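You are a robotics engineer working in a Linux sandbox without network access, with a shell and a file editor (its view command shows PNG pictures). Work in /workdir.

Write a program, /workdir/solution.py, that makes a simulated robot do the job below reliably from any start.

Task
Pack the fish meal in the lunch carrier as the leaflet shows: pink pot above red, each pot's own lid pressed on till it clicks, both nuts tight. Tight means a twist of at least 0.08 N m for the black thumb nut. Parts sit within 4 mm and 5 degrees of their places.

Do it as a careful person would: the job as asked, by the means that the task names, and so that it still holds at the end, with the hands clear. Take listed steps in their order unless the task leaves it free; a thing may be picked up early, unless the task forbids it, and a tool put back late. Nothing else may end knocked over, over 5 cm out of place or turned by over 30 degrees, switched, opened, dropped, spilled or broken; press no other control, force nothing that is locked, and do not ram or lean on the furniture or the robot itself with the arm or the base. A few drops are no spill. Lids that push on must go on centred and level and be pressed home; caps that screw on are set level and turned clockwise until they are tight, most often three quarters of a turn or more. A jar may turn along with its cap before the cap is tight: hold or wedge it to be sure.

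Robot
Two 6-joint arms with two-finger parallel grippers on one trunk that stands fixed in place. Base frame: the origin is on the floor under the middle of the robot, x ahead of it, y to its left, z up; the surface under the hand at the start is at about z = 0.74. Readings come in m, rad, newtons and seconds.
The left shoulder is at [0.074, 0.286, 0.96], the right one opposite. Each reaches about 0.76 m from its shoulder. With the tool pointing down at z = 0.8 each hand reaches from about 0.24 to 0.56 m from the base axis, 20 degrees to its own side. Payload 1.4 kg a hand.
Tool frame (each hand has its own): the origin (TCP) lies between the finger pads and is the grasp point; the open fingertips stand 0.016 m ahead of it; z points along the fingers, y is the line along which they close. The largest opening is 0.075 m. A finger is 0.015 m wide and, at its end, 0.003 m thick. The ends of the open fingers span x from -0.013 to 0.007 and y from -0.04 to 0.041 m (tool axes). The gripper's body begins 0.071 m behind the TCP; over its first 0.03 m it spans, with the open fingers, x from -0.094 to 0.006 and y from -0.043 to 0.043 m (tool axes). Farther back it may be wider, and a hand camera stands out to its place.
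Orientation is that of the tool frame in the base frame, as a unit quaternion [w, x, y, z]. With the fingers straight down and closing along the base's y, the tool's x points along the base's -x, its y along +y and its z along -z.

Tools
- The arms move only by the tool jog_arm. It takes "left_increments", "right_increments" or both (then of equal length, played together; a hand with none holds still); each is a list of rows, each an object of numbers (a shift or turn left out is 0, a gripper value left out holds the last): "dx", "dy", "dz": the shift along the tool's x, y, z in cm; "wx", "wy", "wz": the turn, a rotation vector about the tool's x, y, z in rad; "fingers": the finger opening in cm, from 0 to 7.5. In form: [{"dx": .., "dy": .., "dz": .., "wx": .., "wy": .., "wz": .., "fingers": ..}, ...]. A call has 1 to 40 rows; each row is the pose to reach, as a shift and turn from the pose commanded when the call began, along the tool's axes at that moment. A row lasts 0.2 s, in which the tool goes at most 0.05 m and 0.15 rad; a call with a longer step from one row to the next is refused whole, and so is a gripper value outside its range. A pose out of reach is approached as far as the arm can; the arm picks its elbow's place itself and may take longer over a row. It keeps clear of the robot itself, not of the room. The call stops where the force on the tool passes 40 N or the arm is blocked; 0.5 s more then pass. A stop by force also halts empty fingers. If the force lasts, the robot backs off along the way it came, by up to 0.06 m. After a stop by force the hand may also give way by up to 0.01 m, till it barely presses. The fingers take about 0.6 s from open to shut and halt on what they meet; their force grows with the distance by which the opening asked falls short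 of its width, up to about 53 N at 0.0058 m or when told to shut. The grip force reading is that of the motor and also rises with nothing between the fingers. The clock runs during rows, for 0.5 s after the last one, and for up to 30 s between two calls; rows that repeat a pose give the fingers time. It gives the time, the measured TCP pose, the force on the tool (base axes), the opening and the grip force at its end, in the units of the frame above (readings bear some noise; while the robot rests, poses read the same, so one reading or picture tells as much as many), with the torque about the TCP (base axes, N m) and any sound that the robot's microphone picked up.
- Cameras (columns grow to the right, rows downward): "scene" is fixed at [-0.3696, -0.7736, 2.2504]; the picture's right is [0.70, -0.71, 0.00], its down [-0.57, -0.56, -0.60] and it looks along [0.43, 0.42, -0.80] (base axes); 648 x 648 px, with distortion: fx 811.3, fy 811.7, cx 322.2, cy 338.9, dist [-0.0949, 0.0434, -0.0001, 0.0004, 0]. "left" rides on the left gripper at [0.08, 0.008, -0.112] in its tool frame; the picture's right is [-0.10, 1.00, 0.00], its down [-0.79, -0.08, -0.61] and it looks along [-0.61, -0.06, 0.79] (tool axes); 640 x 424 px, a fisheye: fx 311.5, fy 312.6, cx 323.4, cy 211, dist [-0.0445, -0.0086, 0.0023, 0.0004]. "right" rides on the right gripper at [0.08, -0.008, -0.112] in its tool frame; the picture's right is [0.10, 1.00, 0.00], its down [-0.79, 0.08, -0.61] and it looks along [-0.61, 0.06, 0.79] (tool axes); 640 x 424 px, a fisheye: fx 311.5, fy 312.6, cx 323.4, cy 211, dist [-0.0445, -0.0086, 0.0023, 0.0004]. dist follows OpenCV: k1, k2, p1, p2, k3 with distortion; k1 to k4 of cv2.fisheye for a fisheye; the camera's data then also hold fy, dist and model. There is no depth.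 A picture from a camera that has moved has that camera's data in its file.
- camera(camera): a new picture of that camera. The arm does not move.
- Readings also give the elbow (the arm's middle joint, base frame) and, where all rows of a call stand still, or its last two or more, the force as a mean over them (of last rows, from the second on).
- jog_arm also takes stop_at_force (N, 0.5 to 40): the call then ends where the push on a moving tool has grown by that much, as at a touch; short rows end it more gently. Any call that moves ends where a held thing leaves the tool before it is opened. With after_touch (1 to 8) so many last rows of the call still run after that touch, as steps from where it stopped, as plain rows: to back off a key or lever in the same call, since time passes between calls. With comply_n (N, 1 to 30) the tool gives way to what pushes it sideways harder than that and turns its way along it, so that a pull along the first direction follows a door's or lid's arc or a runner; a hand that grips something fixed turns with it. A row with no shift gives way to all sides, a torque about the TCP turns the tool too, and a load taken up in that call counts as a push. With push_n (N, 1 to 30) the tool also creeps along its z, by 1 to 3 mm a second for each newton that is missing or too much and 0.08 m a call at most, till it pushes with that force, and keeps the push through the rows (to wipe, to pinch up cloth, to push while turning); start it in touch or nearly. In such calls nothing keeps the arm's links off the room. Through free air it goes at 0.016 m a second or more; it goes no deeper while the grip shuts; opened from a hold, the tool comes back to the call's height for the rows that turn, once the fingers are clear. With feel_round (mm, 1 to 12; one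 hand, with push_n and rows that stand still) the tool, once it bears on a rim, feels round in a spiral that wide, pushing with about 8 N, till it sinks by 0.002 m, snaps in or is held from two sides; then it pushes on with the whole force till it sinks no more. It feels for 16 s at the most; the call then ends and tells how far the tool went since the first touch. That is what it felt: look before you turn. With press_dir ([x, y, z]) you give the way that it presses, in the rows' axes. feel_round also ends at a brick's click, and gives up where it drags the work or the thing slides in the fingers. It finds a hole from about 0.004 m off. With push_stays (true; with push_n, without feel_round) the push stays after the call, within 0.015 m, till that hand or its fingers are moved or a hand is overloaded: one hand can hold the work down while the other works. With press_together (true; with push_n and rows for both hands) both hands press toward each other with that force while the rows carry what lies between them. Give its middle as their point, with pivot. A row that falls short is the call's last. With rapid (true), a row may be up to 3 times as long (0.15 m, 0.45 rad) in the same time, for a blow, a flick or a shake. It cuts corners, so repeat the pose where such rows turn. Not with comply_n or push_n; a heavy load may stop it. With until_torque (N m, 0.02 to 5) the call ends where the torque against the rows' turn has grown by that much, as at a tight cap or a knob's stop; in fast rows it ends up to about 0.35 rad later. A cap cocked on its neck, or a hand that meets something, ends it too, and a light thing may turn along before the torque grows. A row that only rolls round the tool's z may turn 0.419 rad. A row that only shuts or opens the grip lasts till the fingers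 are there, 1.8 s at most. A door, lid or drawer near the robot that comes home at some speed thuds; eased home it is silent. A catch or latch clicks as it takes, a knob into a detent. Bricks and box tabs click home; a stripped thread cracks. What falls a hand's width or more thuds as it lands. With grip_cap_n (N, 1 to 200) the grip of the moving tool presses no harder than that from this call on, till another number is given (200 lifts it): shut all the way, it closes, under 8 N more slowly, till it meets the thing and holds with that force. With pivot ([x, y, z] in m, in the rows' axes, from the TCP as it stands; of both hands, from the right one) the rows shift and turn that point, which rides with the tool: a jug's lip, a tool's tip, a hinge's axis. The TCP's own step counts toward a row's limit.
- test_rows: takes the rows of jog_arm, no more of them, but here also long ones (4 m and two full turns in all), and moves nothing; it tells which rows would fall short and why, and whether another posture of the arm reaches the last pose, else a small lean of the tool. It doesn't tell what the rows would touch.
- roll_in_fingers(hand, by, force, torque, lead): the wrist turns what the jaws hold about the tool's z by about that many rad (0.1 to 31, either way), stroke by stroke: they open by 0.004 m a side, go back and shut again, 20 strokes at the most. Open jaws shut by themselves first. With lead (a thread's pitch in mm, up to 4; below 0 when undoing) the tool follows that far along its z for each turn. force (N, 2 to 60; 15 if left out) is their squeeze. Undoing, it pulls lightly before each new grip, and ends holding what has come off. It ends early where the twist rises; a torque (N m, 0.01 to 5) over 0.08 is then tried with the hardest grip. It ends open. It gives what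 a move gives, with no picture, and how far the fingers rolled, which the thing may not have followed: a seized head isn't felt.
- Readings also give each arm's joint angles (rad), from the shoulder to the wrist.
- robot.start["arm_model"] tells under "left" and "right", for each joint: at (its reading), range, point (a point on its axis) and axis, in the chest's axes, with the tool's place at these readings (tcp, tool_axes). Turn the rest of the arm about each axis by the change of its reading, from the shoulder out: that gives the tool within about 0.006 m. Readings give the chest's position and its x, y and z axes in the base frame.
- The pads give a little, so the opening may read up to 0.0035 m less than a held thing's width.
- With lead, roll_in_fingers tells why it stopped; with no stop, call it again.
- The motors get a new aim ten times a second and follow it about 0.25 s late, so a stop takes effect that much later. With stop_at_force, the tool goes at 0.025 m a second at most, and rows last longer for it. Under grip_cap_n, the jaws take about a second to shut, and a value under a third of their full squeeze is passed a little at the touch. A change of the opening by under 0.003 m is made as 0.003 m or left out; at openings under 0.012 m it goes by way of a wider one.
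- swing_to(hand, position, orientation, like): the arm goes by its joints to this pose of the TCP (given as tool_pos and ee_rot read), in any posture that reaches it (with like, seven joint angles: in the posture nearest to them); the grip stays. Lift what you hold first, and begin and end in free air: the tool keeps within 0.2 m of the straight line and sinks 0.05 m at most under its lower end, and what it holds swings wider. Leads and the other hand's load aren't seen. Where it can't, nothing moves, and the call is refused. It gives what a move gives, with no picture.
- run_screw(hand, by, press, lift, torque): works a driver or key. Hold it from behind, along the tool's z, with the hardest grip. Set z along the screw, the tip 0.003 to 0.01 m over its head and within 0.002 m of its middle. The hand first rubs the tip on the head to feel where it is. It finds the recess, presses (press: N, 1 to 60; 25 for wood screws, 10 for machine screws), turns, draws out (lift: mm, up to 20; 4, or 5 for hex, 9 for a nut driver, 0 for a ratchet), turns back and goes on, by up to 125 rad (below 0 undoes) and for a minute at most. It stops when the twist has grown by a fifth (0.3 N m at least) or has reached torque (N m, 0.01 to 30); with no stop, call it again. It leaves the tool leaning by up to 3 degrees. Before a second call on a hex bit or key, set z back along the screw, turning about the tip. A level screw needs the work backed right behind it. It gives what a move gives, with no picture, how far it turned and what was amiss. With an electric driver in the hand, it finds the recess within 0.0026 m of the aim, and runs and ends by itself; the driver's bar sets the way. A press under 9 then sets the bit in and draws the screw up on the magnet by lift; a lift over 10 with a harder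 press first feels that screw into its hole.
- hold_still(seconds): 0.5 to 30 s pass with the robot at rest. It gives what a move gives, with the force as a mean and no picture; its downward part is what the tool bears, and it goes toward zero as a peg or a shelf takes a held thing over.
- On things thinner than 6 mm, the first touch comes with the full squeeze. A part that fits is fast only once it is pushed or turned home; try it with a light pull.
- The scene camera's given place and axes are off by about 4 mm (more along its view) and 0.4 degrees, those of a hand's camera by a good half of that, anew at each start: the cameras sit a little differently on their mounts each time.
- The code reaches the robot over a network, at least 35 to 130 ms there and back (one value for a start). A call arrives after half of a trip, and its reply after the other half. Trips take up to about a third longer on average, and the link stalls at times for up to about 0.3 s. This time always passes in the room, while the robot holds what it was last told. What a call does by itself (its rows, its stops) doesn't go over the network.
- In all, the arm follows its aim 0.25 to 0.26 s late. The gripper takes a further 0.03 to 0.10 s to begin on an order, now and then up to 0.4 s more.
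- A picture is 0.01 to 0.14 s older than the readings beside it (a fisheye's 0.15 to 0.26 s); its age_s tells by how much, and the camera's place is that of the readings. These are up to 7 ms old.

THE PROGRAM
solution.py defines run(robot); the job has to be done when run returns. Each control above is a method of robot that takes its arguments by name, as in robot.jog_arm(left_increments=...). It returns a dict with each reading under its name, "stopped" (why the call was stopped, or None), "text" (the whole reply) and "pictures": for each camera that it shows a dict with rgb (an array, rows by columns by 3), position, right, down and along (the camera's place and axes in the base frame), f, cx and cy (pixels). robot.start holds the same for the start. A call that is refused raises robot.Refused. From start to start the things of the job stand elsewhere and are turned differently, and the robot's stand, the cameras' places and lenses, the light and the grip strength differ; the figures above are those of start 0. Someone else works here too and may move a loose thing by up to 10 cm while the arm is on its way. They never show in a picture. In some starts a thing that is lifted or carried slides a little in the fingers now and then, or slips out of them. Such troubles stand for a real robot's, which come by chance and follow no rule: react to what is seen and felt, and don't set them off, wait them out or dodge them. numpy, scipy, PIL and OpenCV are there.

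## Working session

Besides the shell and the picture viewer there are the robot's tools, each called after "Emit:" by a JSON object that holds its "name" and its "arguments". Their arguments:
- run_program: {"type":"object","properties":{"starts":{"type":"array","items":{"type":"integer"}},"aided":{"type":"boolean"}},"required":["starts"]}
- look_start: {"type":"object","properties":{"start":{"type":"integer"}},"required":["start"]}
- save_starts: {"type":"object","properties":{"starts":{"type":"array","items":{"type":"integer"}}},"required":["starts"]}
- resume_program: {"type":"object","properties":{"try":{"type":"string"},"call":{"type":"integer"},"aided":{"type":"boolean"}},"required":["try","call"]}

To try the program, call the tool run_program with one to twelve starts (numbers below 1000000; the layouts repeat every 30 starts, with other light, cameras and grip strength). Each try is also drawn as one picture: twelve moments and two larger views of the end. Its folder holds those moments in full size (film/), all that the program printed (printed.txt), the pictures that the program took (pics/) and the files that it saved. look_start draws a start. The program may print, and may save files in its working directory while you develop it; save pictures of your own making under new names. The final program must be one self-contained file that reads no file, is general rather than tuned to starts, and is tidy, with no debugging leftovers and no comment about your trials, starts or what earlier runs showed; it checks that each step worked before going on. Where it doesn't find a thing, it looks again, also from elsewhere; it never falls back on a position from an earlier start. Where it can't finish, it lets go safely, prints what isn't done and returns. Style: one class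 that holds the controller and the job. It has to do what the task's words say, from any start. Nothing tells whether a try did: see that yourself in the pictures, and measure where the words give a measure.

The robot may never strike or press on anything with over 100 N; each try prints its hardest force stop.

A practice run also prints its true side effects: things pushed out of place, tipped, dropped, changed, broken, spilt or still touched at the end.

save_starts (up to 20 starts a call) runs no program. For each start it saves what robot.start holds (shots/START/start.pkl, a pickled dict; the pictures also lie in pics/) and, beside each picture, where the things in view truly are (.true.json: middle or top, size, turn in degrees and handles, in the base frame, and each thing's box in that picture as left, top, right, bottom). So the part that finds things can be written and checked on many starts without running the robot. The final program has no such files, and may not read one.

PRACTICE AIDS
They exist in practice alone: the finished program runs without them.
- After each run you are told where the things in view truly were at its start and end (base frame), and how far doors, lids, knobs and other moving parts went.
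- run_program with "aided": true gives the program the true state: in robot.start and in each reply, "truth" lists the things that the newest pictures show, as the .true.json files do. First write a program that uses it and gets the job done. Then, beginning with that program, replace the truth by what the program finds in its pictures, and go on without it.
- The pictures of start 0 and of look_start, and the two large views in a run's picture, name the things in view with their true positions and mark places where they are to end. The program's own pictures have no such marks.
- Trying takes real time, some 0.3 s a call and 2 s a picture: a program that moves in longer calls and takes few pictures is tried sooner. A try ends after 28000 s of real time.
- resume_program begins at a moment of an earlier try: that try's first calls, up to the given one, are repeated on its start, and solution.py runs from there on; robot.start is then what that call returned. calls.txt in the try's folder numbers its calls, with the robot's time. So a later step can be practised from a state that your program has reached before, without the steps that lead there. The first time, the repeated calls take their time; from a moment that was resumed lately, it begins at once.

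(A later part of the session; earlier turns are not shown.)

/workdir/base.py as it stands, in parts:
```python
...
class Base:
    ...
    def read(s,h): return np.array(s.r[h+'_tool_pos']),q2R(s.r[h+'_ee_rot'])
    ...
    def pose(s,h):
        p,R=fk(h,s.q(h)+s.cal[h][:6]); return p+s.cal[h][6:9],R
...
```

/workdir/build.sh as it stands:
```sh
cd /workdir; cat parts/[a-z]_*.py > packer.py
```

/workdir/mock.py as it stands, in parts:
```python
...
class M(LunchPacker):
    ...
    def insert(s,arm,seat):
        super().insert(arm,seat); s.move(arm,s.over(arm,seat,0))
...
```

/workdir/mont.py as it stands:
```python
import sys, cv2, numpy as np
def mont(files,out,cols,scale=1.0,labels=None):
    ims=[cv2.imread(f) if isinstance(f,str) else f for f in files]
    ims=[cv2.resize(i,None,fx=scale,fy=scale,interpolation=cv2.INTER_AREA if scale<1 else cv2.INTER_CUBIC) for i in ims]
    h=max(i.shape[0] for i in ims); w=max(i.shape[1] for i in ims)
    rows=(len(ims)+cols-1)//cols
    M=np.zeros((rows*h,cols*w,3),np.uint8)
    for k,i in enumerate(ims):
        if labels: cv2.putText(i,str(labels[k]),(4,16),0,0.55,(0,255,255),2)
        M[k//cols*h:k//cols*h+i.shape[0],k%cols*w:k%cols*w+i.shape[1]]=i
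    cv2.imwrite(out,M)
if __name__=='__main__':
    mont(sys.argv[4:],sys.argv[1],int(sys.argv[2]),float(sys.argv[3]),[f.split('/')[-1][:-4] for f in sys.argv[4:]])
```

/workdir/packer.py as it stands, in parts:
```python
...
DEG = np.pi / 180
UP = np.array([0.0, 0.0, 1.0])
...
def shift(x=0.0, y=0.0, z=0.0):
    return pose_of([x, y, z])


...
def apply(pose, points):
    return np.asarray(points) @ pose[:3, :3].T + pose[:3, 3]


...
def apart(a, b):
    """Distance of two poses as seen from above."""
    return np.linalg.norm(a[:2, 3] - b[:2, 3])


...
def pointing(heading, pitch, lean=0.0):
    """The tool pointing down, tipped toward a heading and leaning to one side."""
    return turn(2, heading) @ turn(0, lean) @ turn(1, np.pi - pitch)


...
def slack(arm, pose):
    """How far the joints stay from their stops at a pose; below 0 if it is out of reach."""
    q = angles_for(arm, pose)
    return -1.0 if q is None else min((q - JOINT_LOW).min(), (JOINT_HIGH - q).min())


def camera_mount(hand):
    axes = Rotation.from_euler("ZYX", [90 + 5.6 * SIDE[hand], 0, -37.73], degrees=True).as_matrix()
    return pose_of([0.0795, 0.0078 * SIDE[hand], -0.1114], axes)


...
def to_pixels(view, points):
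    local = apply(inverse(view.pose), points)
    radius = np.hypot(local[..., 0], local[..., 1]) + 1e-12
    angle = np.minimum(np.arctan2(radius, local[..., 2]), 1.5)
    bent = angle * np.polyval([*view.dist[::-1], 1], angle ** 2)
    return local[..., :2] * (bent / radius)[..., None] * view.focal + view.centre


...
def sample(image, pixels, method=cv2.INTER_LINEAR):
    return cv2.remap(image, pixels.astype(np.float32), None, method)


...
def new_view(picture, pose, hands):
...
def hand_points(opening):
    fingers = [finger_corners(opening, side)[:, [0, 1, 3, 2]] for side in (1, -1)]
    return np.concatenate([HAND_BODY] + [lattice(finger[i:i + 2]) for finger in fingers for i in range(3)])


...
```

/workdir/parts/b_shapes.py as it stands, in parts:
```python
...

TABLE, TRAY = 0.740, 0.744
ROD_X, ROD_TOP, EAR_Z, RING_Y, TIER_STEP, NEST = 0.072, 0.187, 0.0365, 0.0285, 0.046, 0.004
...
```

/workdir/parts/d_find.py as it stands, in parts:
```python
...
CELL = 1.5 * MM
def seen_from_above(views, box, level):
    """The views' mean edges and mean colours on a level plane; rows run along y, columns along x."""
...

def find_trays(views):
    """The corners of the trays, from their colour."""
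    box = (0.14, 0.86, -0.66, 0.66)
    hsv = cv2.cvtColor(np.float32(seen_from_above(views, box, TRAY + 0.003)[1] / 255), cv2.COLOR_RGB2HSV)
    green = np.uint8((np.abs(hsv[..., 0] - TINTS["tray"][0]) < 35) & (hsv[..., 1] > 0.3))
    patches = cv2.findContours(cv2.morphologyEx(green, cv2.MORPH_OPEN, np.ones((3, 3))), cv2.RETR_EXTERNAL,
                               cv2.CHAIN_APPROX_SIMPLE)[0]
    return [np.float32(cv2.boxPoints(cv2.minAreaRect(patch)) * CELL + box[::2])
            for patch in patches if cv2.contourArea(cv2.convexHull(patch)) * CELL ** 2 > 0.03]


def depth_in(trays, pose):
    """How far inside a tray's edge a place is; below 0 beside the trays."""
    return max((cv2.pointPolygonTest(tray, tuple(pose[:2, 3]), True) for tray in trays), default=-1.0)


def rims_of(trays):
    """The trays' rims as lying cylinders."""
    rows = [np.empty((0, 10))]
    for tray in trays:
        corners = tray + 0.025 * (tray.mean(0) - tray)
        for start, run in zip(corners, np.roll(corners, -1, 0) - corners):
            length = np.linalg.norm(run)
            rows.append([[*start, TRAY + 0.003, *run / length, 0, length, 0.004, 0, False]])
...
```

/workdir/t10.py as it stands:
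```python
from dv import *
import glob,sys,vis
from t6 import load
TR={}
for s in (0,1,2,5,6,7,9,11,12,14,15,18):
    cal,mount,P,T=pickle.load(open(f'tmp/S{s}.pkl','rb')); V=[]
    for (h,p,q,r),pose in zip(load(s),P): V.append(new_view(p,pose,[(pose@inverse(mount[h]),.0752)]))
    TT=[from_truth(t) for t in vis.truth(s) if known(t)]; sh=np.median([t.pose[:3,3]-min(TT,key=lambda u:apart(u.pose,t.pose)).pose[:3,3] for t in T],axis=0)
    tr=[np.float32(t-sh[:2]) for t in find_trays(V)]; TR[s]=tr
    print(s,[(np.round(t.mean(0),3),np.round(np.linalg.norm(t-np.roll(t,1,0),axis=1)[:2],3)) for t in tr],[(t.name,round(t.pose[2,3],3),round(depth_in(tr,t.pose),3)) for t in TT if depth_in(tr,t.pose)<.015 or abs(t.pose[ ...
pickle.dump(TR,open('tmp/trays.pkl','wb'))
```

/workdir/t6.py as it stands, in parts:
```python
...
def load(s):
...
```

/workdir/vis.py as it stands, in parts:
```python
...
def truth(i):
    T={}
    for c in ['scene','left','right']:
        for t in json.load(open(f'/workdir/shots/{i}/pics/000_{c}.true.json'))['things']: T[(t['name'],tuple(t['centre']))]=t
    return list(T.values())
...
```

View /workdir/tmp/v.png

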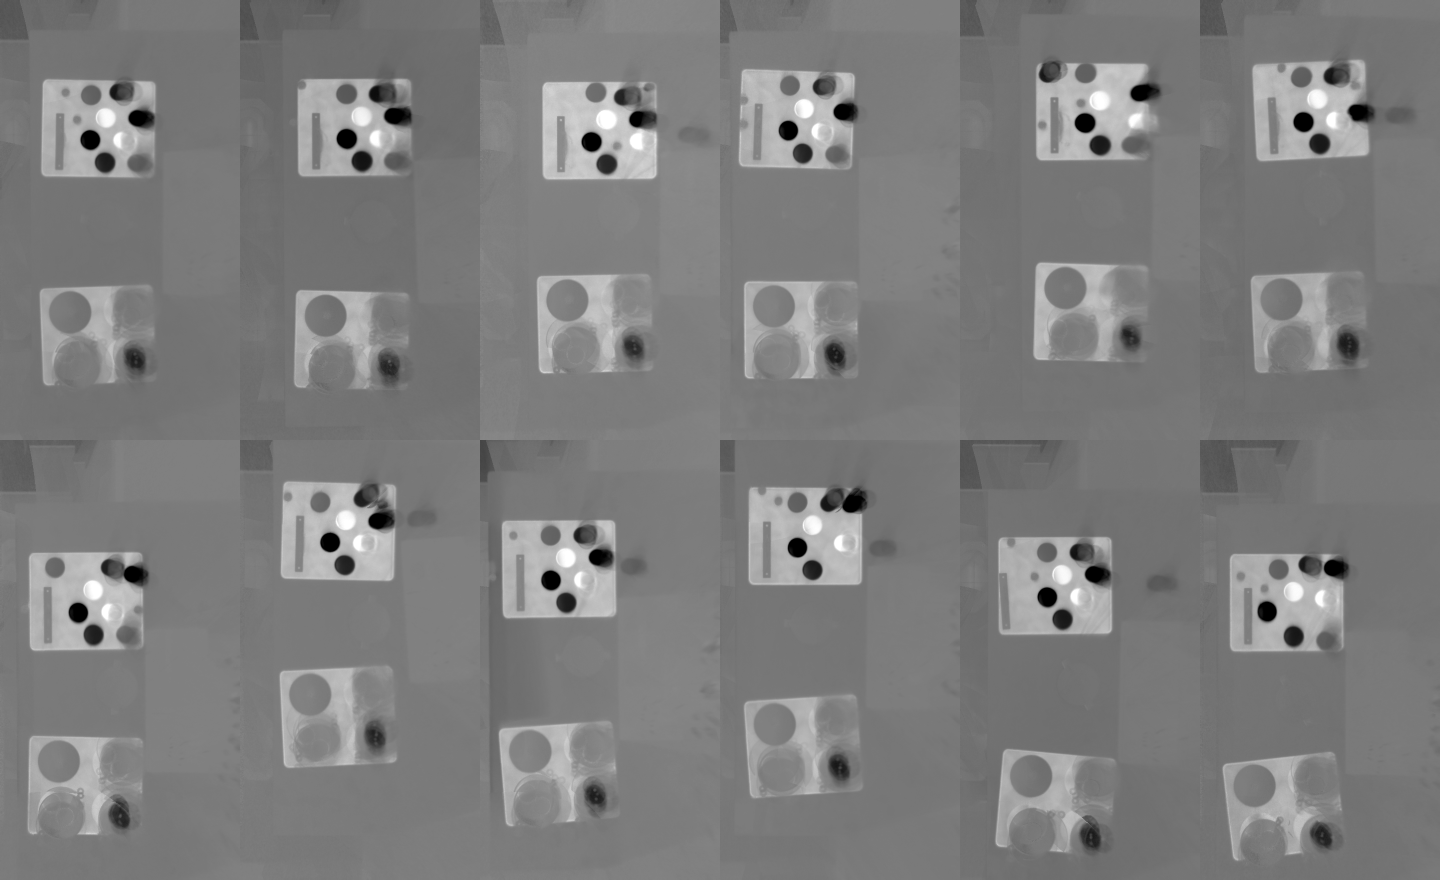

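```bash
cd /workdir && python - <<'E'
import re
s=open('parts/d_find.py').read()
a=s.index('def find_trays'); b=s.index('def depth_in')
s=s[:a]+'''def find_trays(views):
    """The corners of the two trays: rectangles that are greener just inside than just outside."""
    box = (0.1, 0.86, -0.66, 0.66)
    colours = np.log(seen_from_above(views, box, TRAY + 0.005)[1] + np.float32(8))
    green = colours[..., 1] - colours[..., 0]
    green = np.clip(green - np.median(green), 0, 0.3)
    x, y = np.meshgrid(*[np.arange(-140, 141) * CELL] * 2)
    best, yaws, trays = np.zeros_like(green), np.zeros_like(green), []
    for yaw in np.arange(-15, 16) * DEG:
        outside = np.maximum(np.abs(x * np.cos(yaw) + y * np.sin(yaw)) - TRAY_SIZE[0] / 2,
                             np.abs(y * np.cos(yaw) - x * np.sin(yaw)) - TRAY_SIZE[1] / 2)
        template = np.float32(-np.sign(outside) * (np.abs(outside) < 0.01))
        votes = cv2.filter2D(green, -1, template, borderType=cv2.BORDER_CONSTANT)
        yaws[votes > best], best = yaw, np.maximum(best, votes)
    for _ in range(2):
        row, column = np.unravel_index(best.argmax(), best.shape)
        middle = box[0] + column * CELL, box[2] + row * CELL
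        trays.append(cv2.boxPoints((middle, TRAY_SIZE, yaws[row, column] / DEG)))
        best[max(row - 230, 0):row + 230] = 0
    return trays


'''+s[b:]
open('parts/d_find.py','w').write(s)
s=open('parts/b_shapes.py').read()
s=s.replace("TABLE, TRAY = 0.740, 0.744","TABLE, TRAY, TRAY_SIZE = 0.740, 0.744, (0.34, 0.29)")
open('parts/b_shapes.py','w').write(s)
E
sh build.sh; time python t10.py; python - <<'E'
import sys; sys.path.insert(0,'/workdir')
import vis
for s in (0,2,12):
    print([(t['name'],t['centre'],t['size'],t['yaw']) for t in vis.truth(s) if 'mat' in t['name'] or 'tray' in t['name']])
E
```

```text
0 [(array([ 0.43, -0.27], dtype=float32), array([0.34, 0.29], dtype=float32)), (array([0.43, 0.35], dtype=float32), array([0.34, 0.29], dtype=float32))] [('frame', np.float64(0.74), -0.132)]
1 [(array([ 0.49, -0.27], dtype=float32), array([0.34, 0.29], dtype=float32)), (array([0.48, 0.37], dtype=float32), array([0.34, 0.29], dtype=float32))] [('frame', np.float64(0.74), -0.137), ('black nut', np.float64(0.74), -0.014), ('black nut', np.float64(0.744), 0.012)]
2 [(array([ 0.49, -0.27], dtype=float32), array([0.34, 0.29], dtype=float32)), (array([0.48, 0.31], dtype=float32), array([0.34, 0.29], dtype=float32))] [('frame', np.float64(0.74), -0.099), ('yellow pot', np.float64(0.74), -0.1)]
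5 [(array([ 0.38, -0.3 ], dtype=float32), array([0.34, 0.29], dtype=float32)), (array([0.39, 0.33], dtype=float32), array([0.34, 0.29], dtype=float32))] [('frame', np.float64(0.74), -0.123), ('black nut', np.float64(0.744), 0.013)]
6 [(array([ 0.54, -0.32], dtype=float32), array([0.34, 0.29], dtype=float32)), (array([0.54, 0.28], dtype=float32), array([0.34, 0.29], dtype=float32))] [('frame', np.float64(0.74), -0.142)]
7 [(array([ 0.47, -0.33], dtype=float32), array([0.34, 0.29], dtype=float32)), (array([0.47, 0.31], dtype=float32), array([0.34, 0.29], dtype=float32))] [('frame', np.float64(0.74), -0.119), ('yellow pot', np.float64(0.74), -0.086)]
9 [(array([ 0.39, -0.17], dtype=float32), array([0.34, 0.29], dtype=float32)), (array([0.39, 0.38], dtype=float32), array([0.34, 0.29], dtype=float32))] [('frame', np.float64(0.74), -0.113), ('black nut', np.float64(0.74), -0.011)]
11 [(array([ 0.43, -0.38], dtype=float32), array([0.34, 0.29], dtype=float32)), (array([0.42, 0.17], dtype=float32), array([0.34, 0.29], dtype=float32))] [('frame', np.float64(0.74), -0.122), ('yellow pot', np.float64(0.74), -0.066)]
12 [(array([ 0.39, -0.27], dtype=float32), array([0.34, 0.29], dtype=float32)), (array([0.39, 0.34], dtype=float32), array([0.34, 0.29], dtype=float32))] [('frame', np.float64(0.74), -0.117), ('yellow pot', np.float64(0.74), -0.045), ('black nut', np.float64(0.74), -0.025)]
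14 [(array([ 0.39, -0.37], dtype=float32), array([0.34, 0.29], dtype=float32)), (array([0.39, 0.26], dtype=float32), array([0.34, 0.29], dtype=float32))] [('frame', np.float64(0.74), -0.115), ('yellow pot', np.float64(0.74), -0.054), ('black nut', np.float64(0.744), 0.013)]
15 [(array([ 0.43, -0.23], dtype=float32), array([0.34, 0.29], dtype=float32)), (array([0.43, 0.42], dtype=float32), array([0.34, 0.29], dtype=float32))] [('frame', np.float64(0.74), -0.15), ('yellow pot', np.float64(0.74), -0.139)]
18 [(array([ 0.39, -0.17], dtype=float32), array([0.34, 0.29], dtype=float32)), (array([0.38, 0.44], dtype=float32), array([0.34, 0.29], dtype=float32))] [('frame', np.float64(0.74), -0.147)]
[]
[]
[]
real	0m15.365s
user	0m14.897s
sys	0m1.009s
```

```bash
cd /workdir && sed -i 's/^WATCH = .*/WATCH = (-0.04, 0.24, 0.98, -50, 10, 0)/' parts/f_job.py && sh build.sh && time python mock.py 12
```

```text
start 12
  frame        left [ 0.46 -0.01]  cost 0.1 pitch  26 hd  -18 ->  -62  room 20 20 slack 0.81 0.95 0.1s
  frame       right [ 0.46 -0.01]  cost 0.2 pitch  26 hd   72 ->   28  room 20 20 slack 0.79 0.83 0.1s
  rice tier    left [0.47 0.4 ]  cost 0.2 pitch  22 hd  -29 ->  -27  room 20 17 slack 0.91 1.06 0.2s
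  cup tier     left [0.31 0.42]  cost 0.3 pitch  22 hd  -19 ->  -17  room 20 13 slack 0.82 1.08 0.2s
  yellow pot  right [ 0.61 -0.28]  cost 0.5 pitch  27 hd   -2 ->   43  room 20 10 slack 0.94 1.20 0.4s
  red pot     right [ 0.51 -0.3 ]  cost 2.0 pitch  -3 hd   30 ->   43  room 19 10 slack 0.42 0.49 0.7s
  red lid     right [ 0.37 -0.24]  cost 2.8 pitch  15 hd   10 ->   43  room 16 6 slack 0.79 0.92 0.9s
  yellow lid  right [ 0.37 -0.37]  cost 2.6 pitch  21 hd  -60 ->   43  room 12 6 slack 0.75 0.99 0.8s
  cup tier     left [0.46 0.26]  cost 0.1 pitch  22 hd  -19 ->  -17  room 20 20 slack 1.19 0.90 0.2s
  green pot   right [ 0.46 -0.24]  cost 0.5 pitch  27 hd   10 ->   43  room 20 10 slack 0.98 1.03 0.6s
  pink pot    right [ 0.46 -0.37]  cost 2.7 pitch   3 hd  -10 ->   43  room 12 8 slack 0.74 0.49 0.7s
  pink lid    right [ 0.41 -0.17]  cost 2.9 pitch  15 hd   60 ->   43  room 12 6 slack 1.11 0.76 0.9s
  green lid   right [ 0.41 -0.3 ]  cost 2.4 pitch  21 hd   -0 ->   43  room 20 6 slack 0.84 0.83 0.7s
  cover        left [0.3  0.27]  cost 0.1 pitch  15 hd  -34 ->  -47  room 16 17 slack 0.51 0.63 0.3s
  handle      right [ 0.28 -0.23]  cost 1.4 pitch  -5 hd   90 ->  133  room 20 20 slack 0.39 0.64 0.1s
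  black nut   right [ 0.2  -0.25]  cost 5.8 pitch  -9 hd    3 ->  173  room 8 10 slack 0.51 0.19 0.2s
  black nut   right [ 0.26 -0.37]  cost 2.8 pitch -15 hd   10 ->  -77  room 13 12 slack 0.87 0.28 0.5s
The lunch carrier is packed.
  calls 1102 sim 1600 looks 182 cpu 12
real	0m12.098s
user	0m12.253s
sys	0m0.048s
```

```bash
cd /workdir && (python mock.py 0 1 2 3 4 5 6 7 8 9 > tmp/m1.txt 2>&1 & python mock.py 10 11 13 14 15 16 17 18 19 > tmp/m2.txt 2>&1; wait); cat tmp/m1.txt tmp/m2.txt
```

```text
start 0
The lunch carrier is packed.
  calls 1103 sim 1603 looks 182 cpu 12
start 1
Stopped: a pose on the way is out of reach
The right hand stays where it is: a pose on the way is out of reach
Not done: frame, rice tier, cup tier, cup tier, cover, handle, red pot, yellow pot, green pot, pink pot, red lid, yellow lid, green lid, pink lid, black nut, black nut
  calls 5 sim 7 looks 0 cpu 0
start 2
  yellow pot  right [ 0.76 -0.26]  none 0.0s
  yellow pot  right [ 0.76 -0.26] FETCH none 0.0s
  yellow pot  right [ 0.76 -0.26]  none 0.0s
  yellow pot  right [ 0.76 -0.26] FETCH none 0.0s
  black nut   right [ 0.63 -0.4 ]  cost 4.1 pitch  27 hd    8 ->  -27  room 5 11 slack 0.57 0.46 0.3s
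The lunch carrier is packed.
  calls 1152 sim 1666 looks 194 cpu 13
start 3
  red pot     right [ 0.6  -0.37]  cost 6.1 pitch  15 hd   -8 ->   43  room 16 3 slack 0.35 0.97 0.5s
  pink pot    right [ 0.59 -0.44]  cost 7.4 pitch  21 hd  -14 ->   43  room 20 1 slack 0.64 0.95 0.4s
The lunch carrier is packed.
  calls 1104 sim 1617 looks 182 cpu 11
start 4
  red pot     right [ 0.6  -0.36]  cost 6.1 pitch  15 hd  -10 ->   43  room 16 3 slack 0.35 0.97 0.5s
  pink pot    right [ 0.62 -0.44]  none 0.3s
The lunch carrier is packed.
  calls 1129 sim 1641 looks 188 cpu 12
start 5
Stopped: a pose on the way is out of reach
The right hand stays where it is: a pose on the way is out of reach
Not done: frame, rice tier, cup tier, cup tier, cover, handle, red pot, yellow pot, green pot, pink pot, red lid, yellow lid, green lid, pink lid, black nut, black nut
  calls 5 sim 7 looks 0 cpu 0
start 6
  red pot     right [ 0.68 -0.38]  none 0.2s
  black nut   right [ 0.39 -0.28]  cost 4.9 pitch  21 hd   80 ->  113  room 5 10 slack 0.66 0.45 0.5s
The lunch carrier is packed.
  calls 1127 sim 1639 looks 188 cpu 12
start 7
  red pot     right [ 0.61 -0.32]  cost 7.4 pitch  21 hd   -2 ->   43  room 20 1 slack 0.63 1.07 0.4s
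The lunch carrier is packed.
  calls 1103 sim 1618 looks 182 cpu 11
start 8
Stopped: a pose on the way is out of reach
The right hand stays where it is: a pose on the way is out of reach
Not done: frame, rice tier, cup tier, cup tier, cover, handle, red pot, yellow pot, green pot, pink pot, red lid, yellow lid, green lid, pink lid, black nut, black nut
  calls 5 sim 7 looks 0 cpu 0
start 9
  black nut   right [ 0.21 -0.15]  cost 10.6 pitch  39 hd  100 ->  123  room 1 11 slack 0.25 0.49 0.2s
Trying again: a pose is out of reach
Trying again: a pose is out of reach
Trying again: a pose on the way is out of reach
While freeing the right hand: a pose on the way is out of reach
While freeing the right hand: a pose on the way is out of reach
While freeing the right hand: a pose on the way is out of reach
Stopped: the right hand can't be freed
The right hand stays where it is: a pose on the way is out of reach
Not done: black nut, black nut
  calls 585 sim 693 looks 150 cpu 8
start 10
Stopped: a pose on the way is out of reach
The right hand stays where it is: a pose on the way is out of reach
Not done: frame, rice tier, cup tier, cup tier, cover, handle, red pot, yellow pot, green pot, pink pot, red lid, yellow lid, green lid, pink lid, black nut, black nut
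  calls 5 sim 7 looks 0 cpu 0
start 11
The lunch carrier is packed.
  calls 1102 sim 1607 looks 182 cpu 12
start 13
The lunch carrier is packed.
  calls 1103 sim 1599 looks 182 cpu 12
start 14
  black nut   right [ 0.26 -0.5 ]  cost 5.1 pitch  45 hd  -89 ->   -7  room 5 11 slack 0.36 0.61 0.5s
The lunch carrier is packed.
  calls 1102 sim 1616 looks 182 cpu 11
start 15
  black nut   right [ 0.3  -0.35]  cost 4.8 pitch  33 hd  -88 ->   93  room 6 11 slack 0.49 0.63 0.5s
The lunch carrier is packed.
  calls 1103 sim 1608 looks 182 cpu 11
start 16
  black nut   right [ 0.3  -0.39]  cost 4.1 pitch  45 hd  -92 ->   93  room 7 12 slack 0.42 0.78 0.5s
The lunch carrier is packed.
  calls 1104 sim 1606 looks 182 cpu 11
start 17
  red pot     right [ 0.6  -0.24]  cost 5.5 pitch  15 hd  -20 ->   43  room 10 3 slack 0.41 0.97 0.6s
  pink pot    right [ 0.61 -0.31]  cost 7.4 pitch  21 hd   -4 ->   43  room 20 1 slack 0.68 0.95 0.5s
The lunch carrier is packed.
  calls 1102 sim 1599 looks 182 cpu 11
start 18
Stopped: a pose on the way is out of reach
The left hand stays where it is: a pose on the way is out of reach
Traceback (most recent call last):
  File "/workdir/mock.py", line 81, in <module>
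    t0=time.time(); r=Robot(st); m=M(r); m.st=st; m.snaps=[]; print('start',st); m.work(); print('  calls',r.n,'sim',round(r.t),'looks',m.looks,'cpu',round(time.time()-t0))
                                                                                 ~~~~~~^^
  File "/workdir/packer.py", line 1529, in work
    self.travel(arm, lookout(arm, LOOKOUTS[0]))
    ~~~~~~~~~~~^^^^^^^^^^^^^^^^^^^^^^^^^^^^^^^^
  File "/workdir/mock.py", line 72, in travel
    n=len(s.robot.path); super().travel(arm,goal,**k); pts=hand_points(arm.width)
                         ~~~~~~~~~~~~~~^^^^^^^^^^^^^^
  File "/workdir/packer.py", line 1051, in travel
    self.move(arm, *self.route(arm, goal, **limits))
                    ~~~~~~~~~~^^^^^^^^^^^^^^^^^^^^^
  File "/workdir/packer.py", line 1042, in route
    height = (min if arm.held else max)(arm.aim[2, 3], goal[2, 3])
                                        ^^^^^^^
AttributeError: 'types.SimpleNamespace' object has no attribute 'aim'
```

```bash
cd /workdir && python - <<'E'
import pickle,numpy as np
from packer import *
np.set_printoptions(precision=3,suppress=True,linewidth=200)
for s in range(20):
    r=pickle.load(open(f'shots/{s}/start.pkl','rb'))
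    print(s,np.array(r['left_tool_pos']),np.array(r['left_ee_rot']),np.array(r['right_tool_pos']),np.array(r['right_ee_rot']), np.array(r['chest position']))
E
python mock.py 12 >/dev/null; python - <<'E'
import sys; sys.path.insert(0,'/workdir')
from dv import *
S=pickle.load(open('/workdir/tmp/snaps.pkl','rb')); last=None
for h,T,w,th,held,tg,n in S:
    F=[p for k,p in pickle.loads(th) if k=='frame'][0]
    if n and apart(T,F)<.1 and (held,tg,n)!=last:
        last=(held,tg,n); C=T@camera_mount(h); print(h,held,tg,n,'tcp',T[:3,3]-[*F[:2,3],0],'cam',C[:3,3]-[*F[:2,3],0],F[:2,3])
E
```

```text
0 [0.268 0.051 0.966] [-0.001  0.002  1.    -0.004] [ 0.333 -0.213  0.965] [0.002 0.    1.    0.004] [-0.   -0.    0.96]
1 [0.265 0.065 0.998] [ 0.     0.001  1.    -0.006] [ 0.338 -0.252  1.02 ] [0.003 0.    1.    0.004] [0.   0.   0.96]
2 [0.272 0.039 0.965] [0.004 0.001 1.    0.   ] [ 0.342 -0.266  0.966] [0.002 0.    1.    0.003] [ 0.   -0.    0.96]
3 [0.269 0.045 0.966] [ 0.001  0.001  1.    -0.008] [ 0.207 -0.517  0.965] [-0.002  0.     1.    -0.008] [ 0.   -0.    0.96]
4 [0.271 0.045 0.965] [ 0.005  0.001  1.    -0.002] [ 0.286 -0.273  0.965] [-0.001  0.001  1.    -0.003] [-0.    0.    0.96]
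5 [0.271 0.039 0.966] [ 0.004  0.001  1.    -0.002] [ 0.3   -0.294  1.021] [0.002 0.    1.    0.004] [-0.   -0.    0.96]
6 [0.27  0.034 0.966] [-0.002  0.002  1.    -0.005] [ 0.313 -0.303  0.965] [ 0.    -0.004  1.     0.004] [-0.    0.    0.96]
7 [0.27  0.051 1.006] [ 0.005  0.001  1.    -0.002] [ 0.203 -0.519  1.01 ] [-0.003  0.001  1.    -0.01 ] [ 0.   -0.    0.96]
8 [0.272 0.036 0.966] [ 0.005  0.001  1.    -0.001] [ 0.278 -0.282  1.026] [-0.001  0.     1.    -0.003] [-0.    0.    0.96]
9 [0.347 0.181 0.966] [-0.009  0.     1.     0.   ] [ 0.312 -0.117  0.991] [-0.001 -0.001  1.     0.002] [-0.    0.    0.96]
10 [0.268 0.05  0.966] [ 0.     0.002  1.    -0.005] [ 0.243 -0.486  1.026] [ 0.001  0.003  1.    -0.01 ] [-0.   -0.    0.96]
11 [ 0.271 -0.033  0.966] [-0.001  0.001  1.    -0.004] [ 0.317 -0.421  0.966] [-0.011  0.003  1.     0.006] [0.   0.   0.96]
12 [0.267 0.058 0.966] [ 0.003  0.001  1.    -0.01 ] [ 0.323 -0.228  0.965] [0.002 0.    1.    0.003] [ 0.   -0.    0.96]
13 [0.268 0.06  0.965] [0.003 0.001 1.    0.   ] [ 0.344 -0.195  0.965] [0.002 0.    1.    0.003] [0.   0.   0.96]
14 [0.315 0.349 0.961] [-0.004 -0.002  1.     0.008] [ 0.276 -0.346  0.988] [-0.003 -0.003  1.     0.002] [-0.   -0.    0.96]
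15 [0.28  0.438 0.964] [-0.005 -0.001  1.     0.007] [ 0.302 -0.143  0.992] [0.002 0.001 1.    0.005] [0.   0.   0.96]
16 [0.269 0.049 0.966] [ 0.001  0.001  1.    -0.006] [ 0.314 -0.239  0.965] [0.001 0.    1.    0.004] [-0.   -0.    0.96]
17 [0.304 0.133 1.   ] [-0.008  0.001  1.     0.008] [ 0.252 -0.474  0.965] [ 0.002  0.001  1.    -0.004] [-0.   -0.    0.96]
18 [0.254 0.099 1.019] [ 0.     0.001  1.    -0.004] [ 0.302 -0.136  1.008] [-0.01  -0.001  1.    -0.004] [ 0.   -0.    0.96]
19 [0.312 0.119 0.966] [ 0.     0.002  1.    -0.004] [ 0.244 -0.482  0.964] [-0.002  0.001  1.    -0.005] [-0.   -0.    0.96]
left rice tier frame 1 tcp [0.02 0.06 0.99] cam [-0.08  0.11  1.06] [0.34 0.  ]
left None rice tier 1 tcp [0.02 0.06 0.84] cam [-0.08  0.11  0.91] [0.34 0.  ]
left cup tier frame 2 tcp [0.01 0.06 0.99] cam [-0.1   0.1   1.06] [0.34 0.  ]
left None cup tier 2 tcp [0.01 0.06 0.88] cam [-0.1   0.1   0.96] [0.34 0.  ]
right pot cup tier 3 tcp [0.02 0.02 0.89] cam [-0.07 -0.07  0.95] [0.34 0.  ]
right None pot 3 tcp [0.02 0.02 0.87] cam [-0.07 -0.07  0.93] [0.34 0.  ]
right pot cup tier 4 tcp [-0.02 -0.02  0.89] cam [-0.07 -0.07  1.01] [0.34 0.  ]
right None pot 4 tcp [-0.02 -0.02  0.87] cam [-0.07 -0.07  0.98] [0.34 0.  ]
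right lid pot 5 tcp [-0.02 -0.02  0.88] cam [-0.1  -0.1   0.97] [0.34 0.  ]
right None lid 5 tcp [-0.02 -0.02  0.87] cam [-0.1  -0.1   0.96] [0.34 0.  ]
right None lid 6 tcp [-0.02 -0.02  0.87] cam [-0.09 -0.1   0.96] [0.34 0.  ]
right lid pot 6 tcp [0.02 0.02 0.88] cam [-0.06 -0.07  0.95] [0.34 0.  ]
right None lid 6 tcp [0.02 0.02 0.87] cam [-0.06 -0.07  0.95] [0.34 0.  ]
right None lid 7 tcp [0.02 0.02 0.87] cam [-0.06 -0.07  0.95] [0.34 0.  ]
left cup tier frame 7 tcp [0.01 0.06 0.99] cam [-0.1   0.1   1.06] [0.34 0.  ]
left None cup tier 7 tcp [0.01 0.06 0.93] cam [-0.1  0.1  1. ] [0.34 0.  ]
right pot cup tier 8 tcp [0.02 0.02 0.94] cam [-0.07 -0.07  1.  ] [0.34 0.  ]
right None pot 8 tcp [0.02 0.02 0.91] cam [-0.07 -0.07  0.98] [0.34 0.  ]
right pot cup tier 9 tcp [-0.02 -0.02  0.94] cam [-0.08 -0.08  1.04] [0.34 0.  ]
right None pot 9 tcp [-0.02 -0.02  0.91] cam [-0.08 -0.08  1.02] [0.34 0.  ]
right lid pot 10 tcp [-0.02 -0.02  0.92] cam [-0.1  -0.1   1.01] [0.34 0.  ]
right None lid 10 tcp [-0.02 -0.02  0.92] cam [-0.1  -0.1   1.01] [0.34 0.  ]
right None lid 11 tcp [-0.02 -0.02  0.92] cam [-0.09 -0.1   1.  ] [0.34 0.  ]
right lid pot 11 tcp [0.02 0.02 0.92] cam [-0.06 -0.07  1.  ] [0.34 0.  ]
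right None lid 11 tcp [0.02 0.02 0.92] cam [-0.06 -0.07  0.99] [0.34 0.  ]
right None lid 12 tcp [0.02 0.02 0.92] cam [-0.06 -0.07  0.99] [0.34 0.  ]
left cover cup tier 12 tcp [-0.    0.    0.97] cam [-0.07  0.08  1.05] [0.34 0.  ]
left None cover 12 tcp [-0.    0.    0.95] cam [-0.07  0.08  1.03] [0.34 0.  ]
right handle frame 13 tcp [-0.   -0.    0.99] cam [ 0.03 -0.07  1.1 ] [0.34 0.  ]
right None handle 13 tcp [-0.   -0.    0.98] cam [ 0.03 -0.07  1.09] [0.34 0.  ]
right nut frame 14 tcp [-0.05  0.05  0.97] cam [0.01 0.05 1.09] [0.34 0.  ]
right None nut 14 tcp [-0.05  0.05  0.97] cam [0.01 0.05 1.09] [0.34 0.  ]
right None nut 15 tcp [-0.05  0.05  0.97] cam [ 0.   -0.04  1.06] [0.34 0.  ]
right nut frame 15 tcp [ 0.05 -0.06  0.97] cam [ 0.03 -0.01  1.09] [0.34 0.  ]
right None nut 15 tcp [ 0.05 -0.06  0.97] cam [ 0.03 -0.01  1.1 ] [0.34 0.  ]
right None nut 16 tcp [ 0.05 -0.05  0.97] cam [ 0.07 -0.15  1.06] [0.34 0.  ]
```

```bash
cd /workdir && cat > t13.py <<'E'
from dv import *
r=pickle.load(open('shots/0/start.pkl','rb')); pic=r['pictures']['left']
arm=SimpleNamespace(hand='left',fix=np.zeros(15))
v=new_view(pic,camera_mount('left'),[(np.eye(4),.014)]); dist=cv2.distanceTransform(v.mask,cv2.DIST_L2,3)
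cv2.imwrite('tmp/v.png',np.uint8(v.rgb[...,::-1]*(.4+.6*v.mask[...,None])))
a=-47*DEG; e=np.array([np.cos(a),np.sin(a),0]); n=np.array([-e[1],e[0],0])
K=np.array([s*.082*e+z*UP for s in(1,-1) for z in(.745,.95)]+[s*.06*n+z*UP for s in(1,-1) for z in(.745,.94)])
ACT=np.array([[-.05,.05,.95],[0,0,.97],[.02,.02,.87],[0.01,.06,.97],[-.05,.05,.93]])
def ev(p,show=False):
    P=shift(p[0],p[1],p[2])@pointing(*p[3:]*DEG)
    sl=min(slack(arm,shift(x,y)@P) for x,y in((.34,-.1),(.34,0),(.34,.12),(.38,0)))
    v.pose=P@camera_mount('left'); px=to_pixels(v,K); m=sample(dist,px[None])[0].min()
    if m==0: m=-np.abs(px-(320,150)).max()/10
    d=np.linalg.norm(ACT-P[:3,3],axis=1).min(); c=v.pose[:3,3]-(0,0,.87); az=np.arctan2(c[1],c[0])/DEG; el=np.arcsin(c[2]/np.linalg.norm(c))/DEG
    low=apply(shift(.34)@P,hand_points(.014)); room=min(np.maximum(low[:,0]-.165,low[:,2]-.85).min(),low[:,2].min()-.83)
    off=np.abs(px-v.centre)[:,0].max()
    if show: print(np.round(p,3),'slack %.2f margin %.0f tcp %.3f cam %.3f az %.0f el %.0f room %.3f off %.0f'%(sl,m,d,np.linalg.norm(c),az,el,room,off))
    return np.linalg.norm(c)+2*max(.25-sl,0)+max(14-m,0)*.02+5*max(.215-d,0)+max(abs(az-122)-18,0)*.005+max(abs(el-38)-7,0)*.005+5*max(.03-room,0)+off*1e-4
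rng=np.random.default_rng(1)
for rep in range(5):
    E=np.array([-.05,.24,.93,-40,10,0])+rng.normal(size=(300,6))*[.08,.04,.05,45,20,25]
    for it in range(14):
        E=np.array(sorted(E,key=ev)[:15]); E=np.r_[E,E[rng.integers(15,size=120)]+rng.normal(size=(120,6))*np.array([.03,.03,.03,12,8,8])*.8**it]
    ev(E[0],True)
E
time python t13.py
```

```text
[-0.05  0.27  0.94 -2.27 -0.48 -3.3 ] slack 0.33 margin 14 tcp 0.215 cam 0.361 az 114 el 31 room 0.098 off 302
[-0.03  0.27  0.95 -8.76  2.85 -0.51] slack 0.34 margin 14 tcp 0.216 cam 0.367 az 110 el 31 room 0.108 off 302
[  0.01   0.28   0.96 -19.59  10.35   3.92] slack 0.42 margin 17 tcp 0.215 cam 0.371 az 104 el 31 room 0.117 off 296
[ -0.04   0.27   0.97  10.84   6.23 -15.22] slack 0.31 margin 14 tcp 0.215 cam 0.370 az 115 el 31 room 0.118 off 287
[-0.06  0.26  0.94  2.21 -4.71 -5.47] slack 0.28 margin 15 tcp 0.215 cam 0.362 az 115 el 31 room 0.093 off 302
real	0m7.152s
user	0m7.316s
sys	0m0.036s
```

```bash
cd /workdir && sed -i 's/+off\*1e-4/+max(off-200,0)*1e-3/' t13.py && python t13.py
```

```text
[ -0.07   0.26   1.01 -30.01  21.69  13.83] slack 0.43 margin 15 tcp 0.215 cam 0.410 az 119 el 31 room 0.140 off 201
[ -0.05   0.26   1.03 -29.97  28.24   4.62] slack 0.35 margin 46 tcp 0.215 cam 0.419 az 116 el 31 room 0.160 off 200
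[ -0.07   0.26   1.01 -29.99  21.88  11.17] slack 0.43 margin 17 tcp 0.215 cam 0.411 az 118 el 31 room 0.140 off 200
[ -0.08   0.24   1.04 -26.25  34.42  12.62] slack 0.42 margin 50 tcp 0.215 cam 0.417 az 123 el 31 room 0.170 off 200
[ -0.07   0.26   1.01 -29.38  24.09  16.  ] slack 0.43 margin 17 tcp 0.215 cam 0.411 az 121 el 31 room 0.144 off 199
```

```bash
cd /workdir && sed -i 's/max(off-200,0)/max(off-245,0)/; s/range(5):/range(3):/' t13.py && python t13.py
```

```text
[ -0.06   0.26   0.98 -17.7   11.78   2.87] slack 0.38 margin 15 tcp 0.215 cam 0.392 az 118 el 31 room 0.112 off 243
[ -0.07   0.26   1.01  -2.13  22.5  -12.49] slack 0.32 margin 17 tcp 0.216 cam 0.398 az 123 el 31 room 0.137 off 246
[ -0.05   0.27   0.97 -17.56   5.17  -3.12] slack 0.28 margin 17 tcp 0.215 cam 0.392 az 114 el 32 room 0.114 off 245
```

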